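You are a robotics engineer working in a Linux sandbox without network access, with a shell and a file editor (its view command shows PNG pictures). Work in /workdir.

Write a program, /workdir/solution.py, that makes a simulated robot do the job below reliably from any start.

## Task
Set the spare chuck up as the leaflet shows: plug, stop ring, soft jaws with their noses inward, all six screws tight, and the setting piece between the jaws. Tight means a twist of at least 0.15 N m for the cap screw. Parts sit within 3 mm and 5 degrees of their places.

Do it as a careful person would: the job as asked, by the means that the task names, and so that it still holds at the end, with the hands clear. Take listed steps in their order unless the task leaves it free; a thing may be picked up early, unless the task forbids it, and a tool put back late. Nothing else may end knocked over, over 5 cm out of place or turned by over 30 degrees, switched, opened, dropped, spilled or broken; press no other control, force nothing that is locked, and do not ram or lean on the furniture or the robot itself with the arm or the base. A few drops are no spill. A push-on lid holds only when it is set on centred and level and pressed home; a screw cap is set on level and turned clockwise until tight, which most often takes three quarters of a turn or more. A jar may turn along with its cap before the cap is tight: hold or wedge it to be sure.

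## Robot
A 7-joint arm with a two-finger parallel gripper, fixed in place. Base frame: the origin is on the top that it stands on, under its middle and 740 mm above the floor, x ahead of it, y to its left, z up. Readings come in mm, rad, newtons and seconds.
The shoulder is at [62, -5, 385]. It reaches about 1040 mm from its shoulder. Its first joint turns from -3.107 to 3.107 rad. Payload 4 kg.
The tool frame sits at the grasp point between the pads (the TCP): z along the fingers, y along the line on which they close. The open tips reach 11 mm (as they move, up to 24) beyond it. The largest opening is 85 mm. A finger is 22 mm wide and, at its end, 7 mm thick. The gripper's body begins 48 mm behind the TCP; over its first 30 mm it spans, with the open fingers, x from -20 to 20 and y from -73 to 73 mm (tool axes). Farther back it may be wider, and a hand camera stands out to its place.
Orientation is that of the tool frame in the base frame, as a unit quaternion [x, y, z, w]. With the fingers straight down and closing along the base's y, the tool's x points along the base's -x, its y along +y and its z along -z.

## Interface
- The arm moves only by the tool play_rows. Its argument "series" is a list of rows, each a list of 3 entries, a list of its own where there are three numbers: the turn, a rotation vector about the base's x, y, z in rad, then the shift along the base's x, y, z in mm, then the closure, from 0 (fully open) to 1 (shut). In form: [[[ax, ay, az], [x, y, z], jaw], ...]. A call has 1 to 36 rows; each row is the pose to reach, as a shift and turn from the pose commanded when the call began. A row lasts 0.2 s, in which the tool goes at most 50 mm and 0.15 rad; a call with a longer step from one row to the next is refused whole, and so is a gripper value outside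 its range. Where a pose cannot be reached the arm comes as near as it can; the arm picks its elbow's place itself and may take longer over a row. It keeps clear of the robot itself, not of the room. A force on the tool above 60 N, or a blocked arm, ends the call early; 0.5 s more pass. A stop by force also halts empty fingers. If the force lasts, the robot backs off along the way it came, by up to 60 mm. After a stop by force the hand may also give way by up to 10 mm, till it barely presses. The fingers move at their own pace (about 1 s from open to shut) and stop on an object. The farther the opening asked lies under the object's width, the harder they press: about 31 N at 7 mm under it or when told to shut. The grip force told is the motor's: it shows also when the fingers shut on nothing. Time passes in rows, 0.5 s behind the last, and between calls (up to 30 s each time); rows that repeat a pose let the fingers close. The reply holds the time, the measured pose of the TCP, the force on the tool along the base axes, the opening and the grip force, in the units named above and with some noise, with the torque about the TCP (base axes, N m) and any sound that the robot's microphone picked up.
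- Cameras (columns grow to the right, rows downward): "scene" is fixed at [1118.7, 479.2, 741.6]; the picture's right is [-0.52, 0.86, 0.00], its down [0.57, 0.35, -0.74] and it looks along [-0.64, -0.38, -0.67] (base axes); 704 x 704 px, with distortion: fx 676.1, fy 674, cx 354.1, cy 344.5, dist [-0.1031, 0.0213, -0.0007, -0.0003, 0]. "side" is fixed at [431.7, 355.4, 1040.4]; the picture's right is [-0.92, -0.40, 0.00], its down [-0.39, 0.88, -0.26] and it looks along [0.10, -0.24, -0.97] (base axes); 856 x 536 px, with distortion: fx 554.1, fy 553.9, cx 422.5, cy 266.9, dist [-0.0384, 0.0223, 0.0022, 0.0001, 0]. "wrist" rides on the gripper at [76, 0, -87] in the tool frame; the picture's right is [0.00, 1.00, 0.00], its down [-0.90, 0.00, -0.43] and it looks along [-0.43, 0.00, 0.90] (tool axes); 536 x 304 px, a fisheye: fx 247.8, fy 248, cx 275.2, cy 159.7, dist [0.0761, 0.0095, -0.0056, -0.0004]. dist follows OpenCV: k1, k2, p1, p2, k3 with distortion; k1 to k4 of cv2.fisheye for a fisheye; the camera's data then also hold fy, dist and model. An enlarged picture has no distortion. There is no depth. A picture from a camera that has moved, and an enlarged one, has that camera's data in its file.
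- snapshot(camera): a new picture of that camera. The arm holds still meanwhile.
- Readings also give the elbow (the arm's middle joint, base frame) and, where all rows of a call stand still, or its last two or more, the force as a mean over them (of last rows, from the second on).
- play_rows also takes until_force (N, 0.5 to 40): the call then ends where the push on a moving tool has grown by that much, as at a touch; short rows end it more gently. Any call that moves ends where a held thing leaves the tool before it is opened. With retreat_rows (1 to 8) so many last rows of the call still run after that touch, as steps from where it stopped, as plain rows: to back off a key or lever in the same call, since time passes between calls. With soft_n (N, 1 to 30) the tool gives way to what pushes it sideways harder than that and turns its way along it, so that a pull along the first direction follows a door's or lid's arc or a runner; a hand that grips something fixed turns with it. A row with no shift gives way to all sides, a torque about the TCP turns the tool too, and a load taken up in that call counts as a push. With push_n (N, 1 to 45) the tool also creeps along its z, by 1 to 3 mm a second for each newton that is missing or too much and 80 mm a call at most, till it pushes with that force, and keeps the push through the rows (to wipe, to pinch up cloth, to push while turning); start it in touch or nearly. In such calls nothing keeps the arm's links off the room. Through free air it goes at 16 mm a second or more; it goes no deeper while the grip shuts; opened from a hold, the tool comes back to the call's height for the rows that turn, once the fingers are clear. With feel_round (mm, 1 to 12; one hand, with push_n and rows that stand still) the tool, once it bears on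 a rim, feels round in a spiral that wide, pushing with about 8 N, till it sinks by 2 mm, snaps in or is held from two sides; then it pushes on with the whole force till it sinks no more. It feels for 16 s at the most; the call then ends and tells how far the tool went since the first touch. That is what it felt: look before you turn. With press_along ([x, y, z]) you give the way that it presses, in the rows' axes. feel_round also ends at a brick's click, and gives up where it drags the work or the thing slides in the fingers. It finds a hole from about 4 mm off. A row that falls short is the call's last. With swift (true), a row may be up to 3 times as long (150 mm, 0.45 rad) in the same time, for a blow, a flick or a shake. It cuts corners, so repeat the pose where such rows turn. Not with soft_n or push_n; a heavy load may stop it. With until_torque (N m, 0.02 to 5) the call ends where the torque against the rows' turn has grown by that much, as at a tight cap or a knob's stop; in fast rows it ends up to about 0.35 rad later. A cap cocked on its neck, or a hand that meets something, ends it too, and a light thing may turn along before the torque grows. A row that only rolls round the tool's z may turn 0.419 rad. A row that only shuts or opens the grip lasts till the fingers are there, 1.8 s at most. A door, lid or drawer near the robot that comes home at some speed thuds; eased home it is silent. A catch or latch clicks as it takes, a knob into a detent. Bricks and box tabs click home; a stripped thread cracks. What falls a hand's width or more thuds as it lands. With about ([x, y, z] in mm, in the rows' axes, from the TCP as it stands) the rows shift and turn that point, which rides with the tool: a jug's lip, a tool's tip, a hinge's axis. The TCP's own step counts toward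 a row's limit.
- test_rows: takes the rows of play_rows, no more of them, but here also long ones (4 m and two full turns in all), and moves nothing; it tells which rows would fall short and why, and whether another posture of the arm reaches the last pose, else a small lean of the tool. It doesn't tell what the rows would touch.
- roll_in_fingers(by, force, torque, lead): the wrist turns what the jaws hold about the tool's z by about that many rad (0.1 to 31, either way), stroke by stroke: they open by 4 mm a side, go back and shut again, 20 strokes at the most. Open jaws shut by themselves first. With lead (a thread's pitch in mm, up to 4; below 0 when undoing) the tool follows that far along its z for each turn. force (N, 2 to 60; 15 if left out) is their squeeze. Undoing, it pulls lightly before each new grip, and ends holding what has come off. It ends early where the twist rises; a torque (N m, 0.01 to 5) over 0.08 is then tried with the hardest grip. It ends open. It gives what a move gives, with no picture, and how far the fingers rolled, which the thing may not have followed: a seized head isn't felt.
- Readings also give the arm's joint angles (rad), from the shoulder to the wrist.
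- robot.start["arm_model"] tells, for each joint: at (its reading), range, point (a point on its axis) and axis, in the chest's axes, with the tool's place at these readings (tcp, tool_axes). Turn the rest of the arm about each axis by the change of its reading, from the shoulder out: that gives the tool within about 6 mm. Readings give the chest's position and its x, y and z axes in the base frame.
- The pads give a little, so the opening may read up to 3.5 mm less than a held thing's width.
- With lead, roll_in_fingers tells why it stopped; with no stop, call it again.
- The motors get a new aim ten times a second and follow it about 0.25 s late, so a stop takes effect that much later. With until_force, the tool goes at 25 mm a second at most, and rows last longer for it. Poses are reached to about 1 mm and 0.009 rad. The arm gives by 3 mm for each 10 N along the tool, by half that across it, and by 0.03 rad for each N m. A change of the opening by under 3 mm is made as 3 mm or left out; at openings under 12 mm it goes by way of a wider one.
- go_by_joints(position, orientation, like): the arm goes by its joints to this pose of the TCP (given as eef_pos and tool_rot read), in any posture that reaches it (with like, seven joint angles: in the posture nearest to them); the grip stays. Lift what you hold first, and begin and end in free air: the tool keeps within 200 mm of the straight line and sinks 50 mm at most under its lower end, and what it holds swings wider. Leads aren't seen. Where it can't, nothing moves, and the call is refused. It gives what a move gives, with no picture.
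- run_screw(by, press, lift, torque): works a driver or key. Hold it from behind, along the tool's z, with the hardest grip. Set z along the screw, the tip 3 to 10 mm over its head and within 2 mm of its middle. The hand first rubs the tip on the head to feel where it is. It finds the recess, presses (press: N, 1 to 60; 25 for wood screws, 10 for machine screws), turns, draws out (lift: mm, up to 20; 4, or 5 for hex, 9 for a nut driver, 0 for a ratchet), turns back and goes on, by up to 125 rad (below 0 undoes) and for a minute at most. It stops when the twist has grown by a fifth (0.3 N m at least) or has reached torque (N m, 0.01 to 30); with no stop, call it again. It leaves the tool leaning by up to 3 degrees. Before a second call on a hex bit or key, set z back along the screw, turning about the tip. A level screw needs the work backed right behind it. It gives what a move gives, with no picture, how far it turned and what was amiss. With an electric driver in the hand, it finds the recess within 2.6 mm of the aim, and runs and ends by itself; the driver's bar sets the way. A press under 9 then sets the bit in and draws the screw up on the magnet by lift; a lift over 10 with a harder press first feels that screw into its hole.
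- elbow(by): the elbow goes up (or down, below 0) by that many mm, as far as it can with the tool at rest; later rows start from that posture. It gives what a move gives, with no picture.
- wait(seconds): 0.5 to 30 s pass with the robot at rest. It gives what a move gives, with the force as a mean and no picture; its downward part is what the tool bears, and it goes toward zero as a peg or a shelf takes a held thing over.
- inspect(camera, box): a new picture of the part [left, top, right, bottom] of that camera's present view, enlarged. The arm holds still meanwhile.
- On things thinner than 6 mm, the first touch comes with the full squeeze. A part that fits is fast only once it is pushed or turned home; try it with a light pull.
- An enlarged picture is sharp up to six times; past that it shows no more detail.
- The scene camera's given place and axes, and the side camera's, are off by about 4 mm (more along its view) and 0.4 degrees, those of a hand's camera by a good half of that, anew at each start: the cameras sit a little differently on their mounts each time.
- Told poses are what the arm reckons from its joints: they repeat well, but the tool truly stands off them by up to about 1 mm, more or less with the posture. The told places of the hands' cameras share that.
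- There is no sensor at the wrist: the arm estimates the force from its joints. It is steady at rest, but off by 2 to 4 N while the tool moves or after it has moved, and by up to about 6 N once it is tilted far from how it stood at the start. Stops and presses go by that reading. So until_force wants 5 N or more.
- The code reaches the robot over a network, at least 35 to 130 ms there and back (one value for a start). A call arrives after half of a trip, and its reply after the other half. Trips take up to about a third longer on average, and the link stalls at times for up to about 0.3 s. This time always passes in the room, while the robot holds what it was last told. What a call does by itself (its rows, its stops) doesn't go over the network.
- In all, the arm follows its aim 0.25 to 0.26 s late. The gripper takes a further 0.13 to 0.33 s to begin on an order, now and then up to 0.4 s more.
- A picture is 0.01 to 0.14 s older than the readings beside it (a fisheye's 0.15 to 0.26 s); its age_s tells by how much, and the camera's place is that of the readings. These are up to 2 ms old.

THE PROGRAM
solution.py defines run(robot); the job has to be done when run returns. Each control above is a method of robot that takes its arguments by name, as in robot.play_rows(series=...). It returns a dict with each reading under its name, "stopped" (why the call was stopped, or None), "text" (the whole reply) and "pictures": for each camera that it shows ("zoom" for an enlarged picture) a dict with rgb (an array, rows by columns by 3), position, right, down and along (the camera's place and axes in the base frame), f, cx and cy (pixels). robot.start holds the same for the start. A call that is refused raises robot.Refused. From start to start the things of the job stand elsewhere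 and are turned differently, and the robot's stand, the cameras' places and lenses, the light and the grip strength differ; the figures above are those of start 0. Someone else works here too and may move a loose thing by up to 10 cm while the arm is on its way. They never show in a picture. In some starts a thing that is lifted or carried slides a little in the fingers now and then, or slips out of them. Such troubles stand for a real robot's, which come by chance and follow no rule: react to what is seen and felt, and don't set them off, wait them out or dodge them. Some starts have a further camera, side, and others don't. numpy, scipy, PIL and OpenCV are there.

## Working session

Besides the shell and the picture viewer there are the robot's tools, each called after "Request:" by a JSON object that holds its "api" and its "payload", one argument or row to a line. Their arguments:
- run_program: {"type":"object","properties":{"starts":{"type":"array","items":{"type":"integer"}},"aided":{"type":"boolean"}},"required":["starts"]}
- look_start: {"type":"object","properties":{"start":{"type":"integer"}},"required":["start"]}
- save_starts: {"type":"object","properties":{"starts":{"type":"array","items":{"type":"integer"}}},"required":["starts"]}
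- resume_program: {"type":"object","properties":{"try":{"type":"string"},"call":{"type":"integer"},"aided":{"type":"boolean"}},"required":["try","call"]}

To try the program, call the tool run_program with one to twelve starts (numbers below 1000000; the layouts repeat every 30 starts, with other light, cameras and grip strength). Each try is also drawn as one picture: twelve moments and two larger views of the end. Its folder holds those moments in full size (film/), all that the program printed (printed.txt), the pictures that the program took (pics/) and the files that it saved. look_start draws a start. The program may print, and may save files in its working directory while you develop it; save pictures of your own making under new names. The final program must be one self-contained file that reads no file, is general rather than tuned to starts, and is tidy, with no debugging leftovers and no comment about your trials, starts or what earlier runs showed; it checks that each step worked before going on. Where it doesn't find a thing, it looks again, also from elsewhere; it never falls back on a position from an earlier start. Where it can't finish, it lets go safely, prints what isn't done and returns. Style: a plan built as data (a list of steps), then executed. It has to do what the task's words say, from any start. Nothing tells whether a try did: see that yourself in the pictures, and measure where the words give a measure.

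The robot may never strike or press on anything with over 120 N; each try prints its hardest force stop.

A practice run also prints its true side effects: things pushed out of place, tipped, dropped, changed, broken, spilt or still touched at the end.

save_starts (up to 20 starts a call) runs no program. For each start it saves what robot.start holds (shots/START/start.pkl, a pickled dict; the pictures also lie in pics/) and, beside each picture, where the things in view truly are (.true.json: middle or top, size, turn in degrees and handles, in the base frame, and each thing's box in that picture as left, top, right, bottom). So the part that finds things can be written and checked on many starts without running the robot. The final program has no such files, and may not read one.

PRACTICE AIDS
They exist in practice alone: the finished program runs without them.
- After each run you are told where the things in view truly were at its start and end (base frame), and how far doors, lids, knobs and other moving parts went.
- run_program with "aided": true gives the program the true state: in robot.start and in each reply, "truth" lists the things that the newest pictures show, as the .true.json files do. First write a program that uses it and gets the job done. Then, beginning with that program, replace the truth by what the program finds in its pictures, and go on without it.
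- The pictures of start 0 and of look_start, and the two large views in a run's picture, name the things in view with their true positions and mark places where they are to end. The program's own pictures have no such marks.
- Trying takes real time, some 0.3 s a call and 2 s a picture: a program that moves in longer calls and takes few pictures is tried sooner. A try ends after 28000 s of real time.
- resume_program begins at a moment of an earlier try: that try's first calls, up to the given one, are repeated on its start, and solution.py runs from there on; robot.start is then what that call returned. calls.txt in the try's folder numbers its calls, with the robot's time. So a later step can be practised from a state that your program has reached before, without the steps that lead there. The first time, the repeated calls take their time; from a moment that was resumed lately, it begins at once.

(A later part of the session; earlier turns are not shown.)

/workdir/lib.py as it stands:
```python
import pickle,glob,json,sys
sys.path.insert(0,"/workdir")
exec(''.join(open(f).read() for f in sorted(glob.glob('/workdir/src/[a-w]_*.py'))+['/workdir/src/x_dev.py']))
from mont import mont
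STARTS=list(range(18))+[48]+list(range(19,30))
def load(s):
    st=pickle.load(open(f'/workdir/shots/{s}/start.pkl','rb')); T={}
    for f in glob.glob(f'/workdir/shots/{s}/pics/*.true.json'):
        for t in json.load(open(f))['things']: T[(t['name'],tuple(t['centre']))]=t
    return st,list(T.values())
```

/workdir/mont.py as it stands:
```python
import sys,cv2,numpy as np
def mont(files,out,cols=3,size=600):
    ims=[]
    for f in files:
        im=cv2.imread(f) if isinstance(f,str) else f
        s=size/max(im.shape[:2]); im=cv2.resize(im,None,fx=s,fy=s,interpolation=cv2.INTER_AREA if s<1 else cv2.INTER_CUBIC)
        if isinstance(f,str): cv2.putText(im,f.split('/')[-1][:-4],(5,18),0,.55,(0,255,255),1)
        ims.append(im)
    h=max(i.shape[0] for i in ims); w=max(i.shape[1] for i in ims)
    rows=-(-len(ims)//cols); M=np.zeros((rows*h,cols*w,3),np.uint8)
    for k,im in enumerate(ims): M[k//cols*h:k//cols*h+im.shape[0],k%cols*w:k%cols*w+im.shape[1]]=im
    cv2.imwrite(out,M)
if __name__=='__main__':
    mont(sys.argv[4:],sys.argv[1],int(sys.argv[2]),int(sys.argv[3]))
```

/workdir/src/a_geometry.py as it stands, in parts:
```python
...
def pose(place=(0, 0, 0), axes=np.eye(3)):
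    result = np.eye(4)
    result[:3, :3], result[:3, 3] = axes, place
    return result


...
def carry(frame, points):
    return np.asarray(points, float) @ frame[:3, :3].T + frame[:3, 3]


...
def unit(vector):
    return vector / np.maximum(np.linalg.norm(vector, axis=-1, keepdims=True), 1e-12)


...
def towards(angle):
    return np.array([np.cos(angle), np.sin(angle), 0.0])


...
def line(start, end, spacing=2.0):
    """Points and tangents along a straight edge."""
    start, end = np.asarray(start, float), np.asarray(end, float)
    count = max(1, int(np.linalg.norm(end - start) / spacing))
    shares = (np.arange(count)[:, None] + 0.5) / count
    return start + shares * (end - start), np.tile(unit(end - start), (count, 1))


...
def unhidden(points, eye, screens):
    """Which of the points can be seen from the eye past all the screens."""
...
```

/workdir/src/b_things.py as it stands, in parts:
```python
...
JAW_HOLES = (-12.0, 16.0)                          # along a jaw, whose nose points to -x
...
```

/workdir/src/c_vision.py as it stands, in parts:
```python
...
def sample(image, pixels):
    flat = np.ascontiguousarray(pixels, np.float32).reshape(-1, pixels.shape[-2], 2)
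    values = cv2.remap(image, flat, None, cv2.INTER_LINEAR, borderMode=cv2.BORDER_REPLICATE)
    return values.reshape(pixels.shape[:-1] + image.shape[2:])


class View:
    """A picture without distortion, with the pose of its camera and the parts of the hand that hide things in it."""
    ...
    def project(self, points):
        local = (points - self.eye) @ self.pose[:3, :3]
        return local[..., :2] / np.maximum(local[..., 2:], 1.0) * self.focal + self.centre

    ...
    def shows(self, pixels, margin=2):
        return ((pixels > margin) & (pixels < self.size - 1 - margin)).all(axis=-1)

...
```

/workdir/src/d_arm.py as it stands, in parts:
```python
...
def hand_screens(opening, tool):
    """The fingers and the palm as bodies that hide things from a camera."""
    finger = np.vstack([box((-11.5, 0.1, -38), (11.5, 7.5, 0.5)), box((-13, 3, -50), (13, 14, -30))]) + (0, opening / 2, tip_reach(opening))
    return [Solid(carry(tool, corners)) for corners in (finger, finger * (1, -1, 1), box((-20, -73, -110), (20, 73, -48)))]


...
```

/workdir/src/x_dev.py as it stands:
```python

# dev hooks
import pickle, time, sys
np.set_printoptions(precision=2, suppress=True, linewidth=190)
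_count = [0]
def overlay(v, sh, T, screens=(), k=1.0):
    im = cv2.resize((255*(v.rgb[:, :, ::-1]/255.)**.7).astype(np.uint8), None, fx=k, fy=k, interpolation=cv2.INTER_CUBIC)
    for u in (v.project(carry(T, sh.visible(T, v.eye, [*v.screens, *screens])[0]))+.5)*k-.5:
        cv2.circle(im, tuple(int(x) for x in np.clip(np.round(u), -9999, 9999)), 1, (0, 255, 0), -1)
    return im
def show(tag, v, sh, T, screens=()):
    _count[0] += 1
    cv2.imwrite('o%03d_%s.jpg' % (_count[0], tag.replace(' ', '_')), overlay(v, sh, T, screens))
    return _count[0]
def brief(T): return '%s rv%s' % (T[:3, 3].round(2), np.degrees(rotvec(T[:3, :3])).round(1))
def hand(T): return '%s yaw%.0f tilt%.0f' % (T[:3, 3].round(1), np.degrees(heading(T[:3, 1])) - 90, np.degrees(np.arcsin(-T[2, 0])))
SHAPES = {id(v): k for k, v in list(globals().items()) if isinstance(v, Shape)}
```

View /workdir/tmp/a.png

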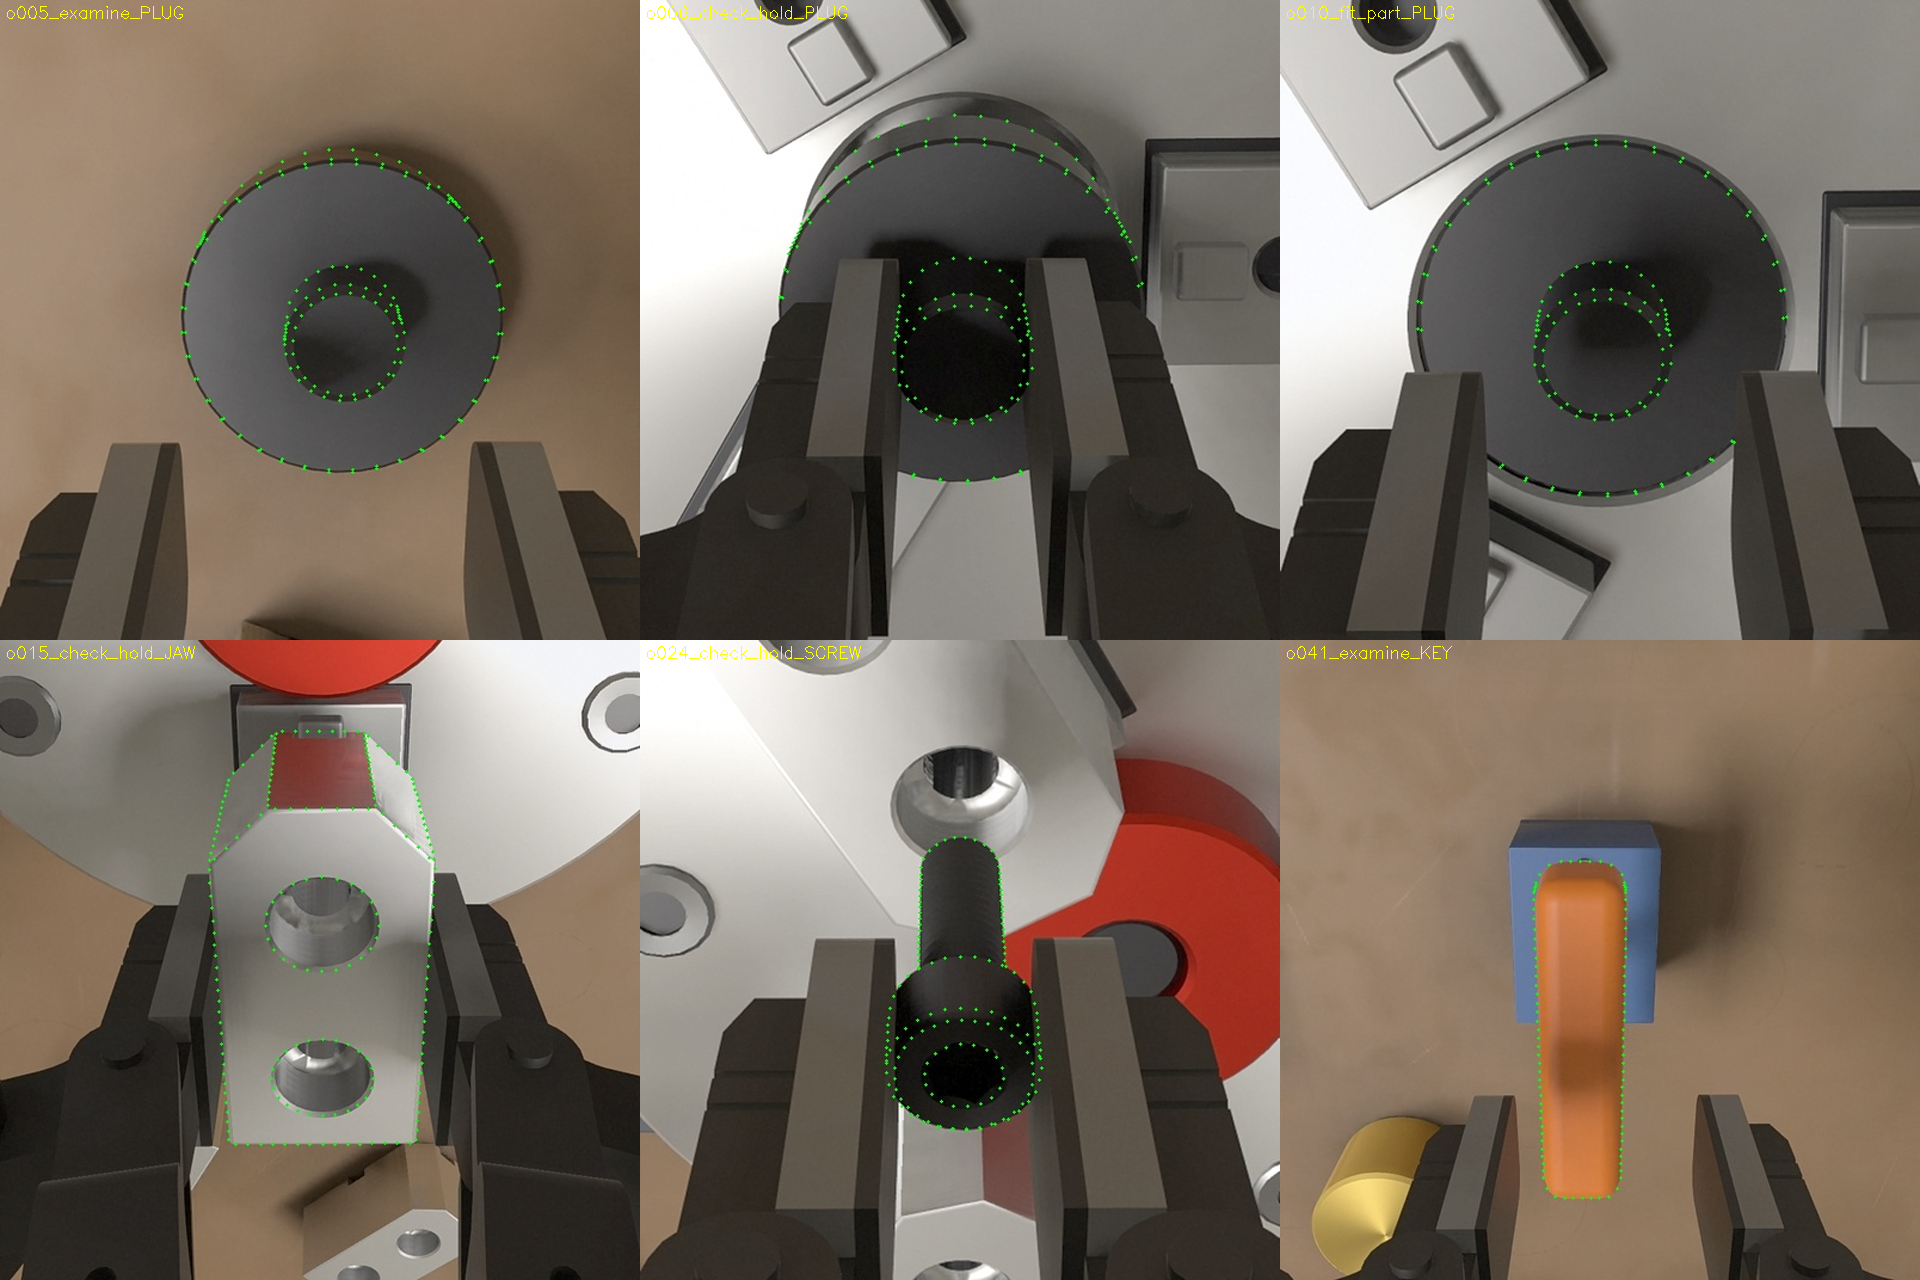

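```bash
cd /workdir && cat >> lib.py <<'EOF'
def fits(pattern, tag=None, shape=None):
    for f in sorted(glob.glob('/workdir/runs/%s/fits.pkl' % pattern)):
        for r in pickle.load(open(f,'rb')):
            if (tag and r['tag']!=tag) or (shape and r['shape']!=shape): continue
            v=View.__new__(View); v.rgb=cv2.imdecode(r['jpg'],1); v.pose=r['pose']; v.focal=r['focal']; v.centre=r['centre']; v.size=np.array(v.rgb.shape[1::-1])
            v.tones=cv2.GaussianBlur(16*np.sqrt(v.rgb.astype(np.float32)),(0,0),0.9); v.tool=r['tool']; v.screens=hand_screens(r['opening'],r['tool']); r['run']=f.split('/')[-2]
            yield v,r
EOF
cat > tmp/prof.py <<'EOF'
exec(open('/workdir/lib.py').read())
from scipy.signal import find_peaks
def profile(items, pts, dirs, label, span=2.0):
    st=np.arange(-span,span+.01,0.05); acc=[]
    for v,T in items:
        P=pts[:,None]+st[:,None]*dirs[:,None]
        ok=unhidden(carry(T,pts),v.eye,v.screens)&v.shows(v.project(carry(T,pts)),20)
        if ok.sum()<3: continue
        val=sample(v.tones,v.project(carry(T,P[ok])))
        acc.append(np.linalg.norm(np.gradient(val,axis=1),axis=2).mean(0))
    g=np.mean(acc,0); pk=find_peaks(g,prominence=0.05*g.max())[0]
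    print(label,len(acc),[(round(st[i],2),round(float(g[i]),2)) for i in pk])
def ring(c,r,z,n=72):
    d=np.array([towards(2*np.pi*k/n) for k in range(n)]); return np.array([*c,z])+r*d,d
def it(shape,tag='examine',q=.5): return [(v,r['fit'][0]) for v,r in fits('016*',tag,shape) if r['fit'][1]>q]
I=it('PLUG'); profile(I,*ring((0,0),23,16),'plug r23 z16'); profile(I,*ring((0,0),8,30),'stud r8 z30')
I=it('RING'); profile(I,*ring((0,0),25,16),'ring r25 z16'); profile(I,*ring((0,0),9,16),'ring r9')
I=it('PIECE'); profile(I,*ring((0,0),27,40),'piece r27 z40')
I=it('SCREW'); profile(I,*ring((0,0),6,33),'screw r6 z33',1.2); profile(I,*ring((0,0),3.3,33),'socket r3.3',1.2)
I=it('JAW')
for x in JAW_HOLES:
    p,d=ring((x,0),7.8,28); profile(I,p,d,'jaw hole %d'%x)
    for nm,sel in (('+x',d[:,0]>.9),('-x',d[:,0]<-.9),('+y',d[:,1]>.9),('-y',d[:,1]<-.9)): profile(I,p[sel],d[sel],'     '+nm,1.2)
for a,b,n in (((30,-12,28),(30,12,28),X),((-30,-5,28),(-30,5,28),-X),((-20,15,28),(28,15,28),Y),((-20,-15,28),(28,-15,28),-Y),((-29,8,28),(-23,14,28),unit(Y-X)),((-29,-8,28),(-23,-14,28),unit(-Y-X))):
    p=line(a,b,1)[0]; profile(I,p,np.tile(n,(len(p),1)),'jaw edge %s'%n)
I=[(v,pose((0,0,16))@r['fit'][0]*1) for v,r in fits('016*','fit_part','PLUG')]
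profile(I,*ring((0,0),23,0),'seated plug top')
I=it('CHUCK','xwrist'); profile(I,*ring((0,0),24,70),'bore r24')
EOF
python3 tmp/prof.py
```

```text
plug r23 z16 11 [(np.float64(-0.15), 5.01)]
stud r8 z30 11 [(np.float64(-1.2), 2.77), (np.float64(-0.1), 1.8)]
ring r25 z16 12 [(np.float64(-1.05), 5.85), (np.float64(-0.25), 6.05)]
ring r9 12 [(np.float64(-0.9), 4.7), (np.float64(0.15), 6.29)]
piece r27 z40 4 [(np.float64(-0.9), 2.27), (np.float64(0.6), 1.88), (np.float64(1.65), 1.02)]
screw r6 z33 62 [(np.float64(0.4), 8.19)]
socket r3.3 62 [(np.float64(-0.4), 4.9), (np.float64(0.4), 4.79)]
jaw hole -12 35 [(np.float64(0.05), 7.31)]
     +x 35 [(np.float64(0.05), 10.32)]
     -x 35 [(np.float64(-0.25), 9.47)]
     +y 35 [(np.float64(0.05), 7.93)]
     -y 35 [(np.float64(-0.55), 3.32), (np.float64(0.05), 5.69)]
jaw hole 16 35 [(np.float64(0.0), 6.91)]
     +x 35 [(np.float64(-0.3), 10.12)]
     -x 35 [(np.float64(-0.95), 2.62), (np.float64(-0.05), 9.15)]
     +y 35 [(np.float64(-0.65), 3.42), (np.float64(0.0), 6.26)]
     -y 35 [(np.float64(0.05), 6.68)]
jaw edge [1. 0. 0.] 35 [(np.float64(-0.1), 7.71)]
jaw edge [-1. -0. -0.] 35 [(np.float64(-0.35), 6.35)]
jaw edge [0. 1. 0.] 35 [(np.float64(-0.15), 11.13)]
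jaw edge [-0. -1. -0.] 35 [(np.float64(-0.1), 11.32)]
jaw edge [-0.71  0.71  0.  ] 35 [(np.float64(-0.25), 8.2)]
jaw edge [-0.71 -0.71 -0.  ] 35 [(np.float64(-0.15), 7.22)]
seated plug top 11 [(np.float64(-0.05), 7.3), (np.float64(0.95), 6.39)]
bore r24 17 [(np.float64(-0.05), 2.26)]
```

```bash
cd /workdir && ls && wc -l src/* hooks.py && cat build.sh && cat src/a_geometry.py src/b_things.py
```

```text
__pycache__
base0.py
build.sh
dev.py
exp1.py
exp2.py
exp3.py
exp4.py
exp5.py
extra1.py
hooks.py
lib.py
m1.py
m2.py
m3.py
m4.py
m5.py
mont.py
pics
runs
shots
solution.py
src
start0
sub.py
t1.py
t2.py
t3.py
tmp
  214 src/a_geometry.py
   98 src/b_things.py
  152 src/c_vision.py
  228 src/d_arm.py
  121 src/e_finding.py
  128 src/f_planning.py
  417 src/g_job.py
   17 src/x_dev.py
   75 hooks.py
 1450 total
#!/bin/bash
# usage: build.sh dev ["SKIP=(...)"] | final
cd /workdir
case $1 in
 dev) (cat src/[a-w]_*.py src/x_dev.py; echo "$2"; cat hooks.py $3) > solution.py;;
 final) cat src/[a-w]_*.py > solution.py;;
esac
python3 -m py_compile solution.py && wc -l solution.py
"""Sets up the spare chuck: plug, stop ring, soft jaws, six tight screws and the setting piece.

Lengths are in mm and angles in rad. A pose is a 4 x 4 matrix, in the base frame unless it says otherwise.
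"""
import functools
import itertools
from collections import namedtuple

import cv2
import numpy as np
from scipy.optimize import least_squares
from scipy.spatial import ConvexHull
from scipy.spatial.transform import Rotation

X, Y, Z = np.eye(3)
DEG = np.pi / 180


class Trouble(Exception):
    """A step did not work."""


# ---------------------------------------------------------------- geometry

def rot(vector):
    return Rotation.from_rotvec(vector).as_matrix()


def rotvec(matrix):
    return Rotation.from_matrix(matrix).as_rotvec()


def pose(place=(0, 0, 0), axes=np.eye(3)):
    result = np.eye(4)
    result[:3, :3], result[:3, 3] = axes, place
    return result


def level(x, y, z, yaw=0.0):
    return pose((x, y, z), rot(yaw * Z))


def inverse(frame):
    return pose(-frame[:3, :3].T @ frame[:3, 3], frame[:3, :3].T)


def carry(frame, points):
    return np.asarray(points, float) @ frame[:3, :3].T + frame[:3, 3]


def shifted(frame, shift):
    return pose(frame[:3, 3] + shift, frame[:3, :3])


def turned(frame, vector, pivot):
    """The frame turned by a rotation vector about a point."""
    turn = rot(vector)
    return pose(pivot + turn @ (frame[:3, 3] - pivot), turn @ frame[:3, :3])


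def between(start, end, share):
    """The pose that lies this share of the way from one pose to another."""
    turn = rotvec(end[:3, :3] @ start[:3, :3].T)
    return pose(start[:3, 3] + share * (end[:3, 3] - start[:3, 3]), rot(share * turn) @ start[:3, :3])


def gap(start, end):
    """The distance and the angle between two poses."""
    return np.linalg.norm(end[:3, 3] - start[:3, 3]), np.linalg.norm(rotvec(end[:3, :3] @ start[:3, :3].T))


def unit(vector):
    return vector / np.maximum(np.linalg.norm(vector, axis=-1, keepdims=True), 1e-12)


def wrap(angle):
    return (angle + np.pi) % (2 * np.pi) - np.pi


def heading(vector):
    return np.arctan2(vector[1], vector[0])


def towards(angle):
    return np.array([np.cos(angle), np.sin(angle), 0.0])


def swing(start, end):
    """The shortest rotation vector that takes one direction to another."""
    axis = np.cross(start, end)
    return unit(axis) * np.arctan2(np.linalg.norm(axis), np.dot(start, end))


def angle_between(a, b):
    return np.arctan2(np.linalg.norm(np.cross(a, b)), np.dot(a, b))


def apart(a, b):
    """The level distance between two poses."""
    return np.linalg.norm(a[:2, 3] - b[:2, 3])


def box(low, high):
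    return np.array(list(itertools.product(*zip(low, high))), float)


def prism(outline, *heights):
    return np.array([(x, y, z) for x, y in outline for z in heights], float)


def lathe(*profile, sides=40):
    """The corners of a turned body with this profile of (radius, height)."""
    return np.array([r * towards(2 * np.pi * k / sides) + z * Z for r, z in profile for k in range(sides)])


def circle(centre, radius, count=24):
    """Points and tangents round a level circle."""
    spokes = np.array([towards(2 * np.pi * k / count) for k in range(count)])
    return np.asarray(centre, float) + radius * spokes, np.cross(Z, spokes)


def line(start, end, spacing=2.0):
    """Points and tangents along a straight edge."""
    start, end = np.asarray(start, float), np.asarray(end, float)
    count = max(1, int(np.linalg.norm(end - start) / spacing))
    shares = (np.arange(count)[:, None] + 0.5) / count
    return start + shares * (end - start), np.tile(unit(end - start), (count, 1))


class Solid:
    """A convex body, the hull of its corners."""

    def __init__(self, corners, planes=None):
        self.corners = np.asarray(corners, float)
        self.planes = np.unique(ConvexHull(self.corners).equations.round(4), axis=0) if planes is None else planes
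        self.low, self.high = self.corners.min(axis=0), self.corners.max(axis=0)

    def at(self, frame):
        return Solid(carry(frame, self.corners), self.planes @ inverse(frame))

    def clearance(self, points):
        """A lower bound for each point's distance from the body, below zero inside it."""
        return (points @ self.planes[:, :3].T + self.planes[:, 3]).max(axis=-1)

    def hides(self, points, eye):
        """Which of the points lie behind the body, as seen from the eye."""
        heights = points @ self.planes[:, :3].T + self.planes[:, 3] + 0.15
        slopes = (eye - points) @ self.planes[:, :3].T
        crossing = -heights / np.where(np.abs(slopes) < 1e-9, 1e-9, slopes)
        enters = np.where(slopes < 0, crossing, 0).max(axis=1)
        leaves = np.where(slopes >= 0, crossing, 1).min(axis=1)
        return np.maximum(enters, 0) < leaves

    def edges(self, spacing):
        """Points along the edges, their tangents and the normals of the two faces that meet there."""
        hull, found = ConvexHull(self.corners), []
        for face, neighbours in enumerate(hull.neighbors):
            for corner, other in enumerate(neighbours):
                normals = hull.equations[[face, other], :3]
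                if face < other and normals[0] @ normals[1] < 0.9999:
                    points, tangents = line(*hull.points[np.delete(hull.simplices[face], corner)], spacing)
                    found.append(np.hstack([points, tangents, np.tile(normals.ravel(), (len(points), 1))]))
        return np.vstack(found)


def unhidden(points, eye, screens):
    """Which of the points can be seen from the eye past all the screens."""
    free = np.ones(len(points), bool)
    low, high = points.min(axis=0, initial=np.inf).clip(max=eye), points.max(axis=0, initial=-np.inf).clip(min=eye)
    for screen in screens:
        if (screen.low < high).all() and (screen.high > low).all():
            free[free] = ~screen.hides(points[free], eye)
    return free


def clearance(points, bodies, enough=20.0):
    """The least distance of the points from the bodies, up to what is enough."""
    low, high = points.min(axis=0) - enough, points.max(axis=0) + enough
    for body in bodies:
        if (body.low < high).all() and (body.high > low).all():
            near = points[((points > body.low - enough) & (points < body.high + enough)).all(axis=1)]
            enough = body.clearance(near).min(initial=enough)
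    return enough


class Shape:
    """What a thing looks like: convex bodies, and marks such as the rims of holes on faces that look up or down."""

    def __init__(self, bodies, marks=(), under=(), spacing=2.0, creases=True, outlined=None):
        self.solids = [Solid(body) for body in bodies]
        rows = [solid.edges(spacing) for solid in self.solids[:outlined]]
        plain = sum(len(row) for row in rows)
        for normal, group in ((Z, marks), (-Z, under)):
            rows += [np.hstack([p, t, np.tile(normal, (len(p), 2))]) for p, t in group]
        self.points, self.tangents, self.first, self.second = np.hsplit(np.vstack(rows), 4)
        self.drawn = creases & ((self.first * self.second).sum(axis=1) < 0.8)
        self.drawn[plain:] = True
        self.corners = np.vstack([solid.corners for solid in self.solids])
        self.middle = (self.corners.min(axis=0) + self.corners.max(axis=0)) / 2
        self.radius = np.linalg.norm(self.corners - self.middle, axis=1).max()

    def bodies(self, place):
        return [solid.at(place) for solid in self.solids]

    def visible(self, place, eye, screens=()):
        """The edge points and tangents that show from the eye; screens are bodies that may be in the way."""
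        own_eye = carry(inverse(place), eye)
        sight = own_eye - self.points
        first, second = (self.first * sight).sum(axis=1) > 0, (self.second * sight).sum(axis=1) > 0
        shown = (first != second) | (self.drawn & first)
        points, tangents = self.points[shown], self.tangents[shown]
        free = unhidden(carry(place, points), eye, [*self.bodies(place), *screens])
        return points[free], tangents[free]


# ---------------------------------------------------------------- the things of the job

FACE, MASTER_TOP, JAW_TOP = 70.0, 79.0, 107.0      # heights on the chuck
JAW_RADIUS = 58.0                                  # from the chuck's axis to the middle of a seated jaw
JAW_HOLES = (-12.0, 16.0)                          # along a jaw, whose nose points to -x
THIRDS = [2 * np.pi * k / 3 for k in range(3)]
BLOCK_HOLES = [(x, y) for x in (-32, 0, 32) for y in (-18, 18)]
HOLE_FLOOR = 6.0                                   # of the holes in the screw block and in the key's stand


def thrice(marks):
    return [(points @ rot(third * Z).T, tangents @ rot(third * Z).T) for third in THIRDS for points, tangents in marks]


def arc(radius, height, start, end):
    points, tangents = circle((0, 0, height), radius, 90)
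    kept = slice(round(start / 4), round(end / 4))
    return points[kept], tangents[kept]


def rounded_box(low, high, radius):
    bulges = [unit(np.array(way, float)) for way in itertools.product((0, 1), repeat=3) if any(way)]
    return np.vstack([box(np.add(low, radius * (1 - bulge)), np.subtract(high, radius * (1 - bulge))) for bulge in bulges])


CHUCK_BODIES = [lathe((85, 10), (85, FACE - 2), (83, FACE))] + [
    box((JAW_RADIUS - 30, -15, FACE), (JAW_RADIUS + 30, 15, MASTER_TOP)) @ rot(third * Z).T for third in THIRDS]
CHUCK_MARKS = ([circle((JAW_RADIUS + x, 0, MASTER_TOP), 4.0, 20) for x in JAW_HOLES]
               + [line((JAW_RADIUS + a, y, MASTER_TOP), (JAW_RADIUS + b, y, MASTER_TOP), 3)
                  for y in (-15, 15) for a, b in ((-28, -3), (8, 29))]
               + [line((JAW_RADIUS + 30, 5 * y, MASTER_TOP), (JAW_RADIUS + 30, 15 * y, MASTER_TOP), 3) for y in (-1, 1)]
               + [circle((-66.1, 0, FACE + 0.5), 3.85, 16), arc(83, FACE, 20, 100)])
CHUCK = Shape(CHUCK_BODIES, thrice(CHUCK_MARKS + [arc(24, FACE, 0, 120)]), outlined=0)
PLATE = Shape([box((-100, -100, 0), (100, 100, 10)), CHUCK_BODIES[0]], spacing=5)
BLOCK = Shape([box((-57, -32, 0), (57, 32, 22))], spacing=3)
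KEY_STAND = Shape([box((-28, -22, 0), (28, 22, 40))], [circle((0, 0, 40), 4.6, 20)])
PLUG = Shape([lathe((22.5, 0), (23, 0.5), (23, 15.5), (22.5, 16)), lathe((8, 16), (8, 29), (7, 30), sides=24)])
RING = Shape([lathe((24, 0), (25, 1), (25, 15), (24, 16))], [circle((0, 0, 16), 9.3)], [circle((0, 0, 0), 9.3)])
JAW = Shape([prism([(30, -15), (30, 15), (-22, 15), (-30, 7), (-30, -7), (-22, -15)], 0, 28)],
            [circle((x, 0, 28), 7.8) for x in JAW_HOLES], [circle((x, 0, 0), 4.5, 16) for x in JAW_HOLES])
SCREW = Shape([lathe((6.5, 25), (6.5, 32.3), (5.8, 33), sides=32), lathe((3.3, 0), (4, 0.7), (4, 25), sides=24)],
              [circle((0, 0, 33), 3.3, 18)], spacing=1.0)
PIECE = Shape([lathe((26, 0), (27.5, 1.5), (27.5, 38.5), (26, 40))])
KEY = Shape([rounded_box((-38, -9, 98), (38, 9, 116), 4), lathe((3.46, 0), (3.46, 98), sides=6)], creases=False)

# The leaflet is a leaning board; its origin lies in the middle of its lower edge.
LEAFLET = Solid([(x, y, z) for x in (-215, 215) for y, z in ((-4, 0), (130, 268), (195, 0))])
LEAFLET_SPOTS = [(colour, np.array([(x, z / 2, z) for x, z in spots])) for colour, spots in (
    ("brass", [(-50, 66), (-60, 64), (-40, 64), (152, 57), (-15, 112), (51, 81)]),
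    ("red", [(50, 184), (36, 184), (64, 184), (85, 231)]),
    ("steel", [(x, z) for x in range(-200, 201, 40) for z in (5, 120)]))] + [
    ("bench", np.array([(x, -10, 0) for x in range(-200, 201, 20)]))]

# The pads close on `point` of a thing across `width`, with their lowest corner `depth` below that point.
# `ways` are the headings of the closing line on the thing as it rests, or None where any will do.
Grip = namedtuple("Grip", "point width depth ways")
ACROSS, ALONG = (np.pi / 2, -np.pi / 2), (0, np.pi)


class Stance:
    """One way in which a thing rests; `turns` counts the turns about the vertical that leave its look as it was."""

    def __init__(self, name, shape, colour, turns, grips=(), tipped=(0, 0, 0), floor=0.0):
        self.name, self.shape, self.colour, self.turns, self.grips = name, shape, colour, turns, grips
        self.upright = not any(tipped)
        corners = shape.corners @ rot(tipped).T
        low, high = corners.min(axis=0), corners.max(axis=0)
        self.rest = pose((*-(low + high)[:2] / 2, floor - low[2]), rot(tipped))
        self.half = (high - low)[:2] / 2
        self.top = self.seen_from_above()
        spokes = circle((0, 0, 0), 1)[0]
        reach = (carry(self.rest, shape.corners) @ spokes.T).max(axis=0)[:, None]
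        self.rim = spokes * (1.2 * reach + 3) + self.top[:, 2].mean() * Z
        self.ground = spokes * (reach + 25)

    def seen_from_above(self):
        """Points spread over the upper surface."""
        points = np.array([(x, y, 0) for x in np.linspace(-0.8, 0.8, 7) * self.half[0] for y in np.linspace(-0.7, 0.7, 5) * self.half[1]])
        heights = np.arange(300, 0, -0.5)
        plumb = carry(inverse(self.rest), points[:, None] + heights[:, None] * Z)
        inside = np.any([solid.clearance(plumb) < -0.3 for solid in self.shape.solids], axis=0)
        return (points + heights[inside.argmax(axis=1)][:, None] * Z)[inside.any(axis=1)]


CHUCK_BODY = Stance("chuck", Shape(CHUCK_BODIES[:1], spacing=5), "steel", np.inf, floor=10)
WHOLE_CHUCK = Stance("chuck", CHUCK, "steel", 3, floor=10)
BASE_PLATE = Stance("base plate", PLATE, "black", 4)
FIXTURES = [Stance("screw block", BLOCK, "blue", 2), Stance("key stand", KEY_STAND, "blue", 2)]
STANCES = [
    Stance("setting piece", PIECE, "brass", np.inf, [Grip((0, 0, 32), 55, 9, None)]),
    Stance("stop ring", RING, "red", np.inf, [Grip((0, 0, 11), 50, 6, None)]),
    Stance("soft jaw", JAW, "steel", 1, [Grip((1, 0, 18), 30, 12, ACROSS), Grip((0, 0, 20), 60, 9, ALONG)]),
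    Stance("plug", PLUG, "black", np.inf, [Grip((0, 0, 24), 16, 6.5, None)]),
    Stance("screw", SCREW, "black", 1, [Grip((0, 0, 29), 13, 5, ACROSS)], tipped=(0, 83 * DEG, 0)),
]
KEY_IN_STAND = Stance("key", KEY, "orange", 2, [Grip((0, 0, 107), 18, 13, ACROSS)], floor=HOLE_FLOOR)
SCREW_IN_BLOCK = Stance("screw", SCREW, "black", np.inf, [Grip((0, 0, 29.5), 13, 5, None)], floor=HOLE_FLOOR)
```

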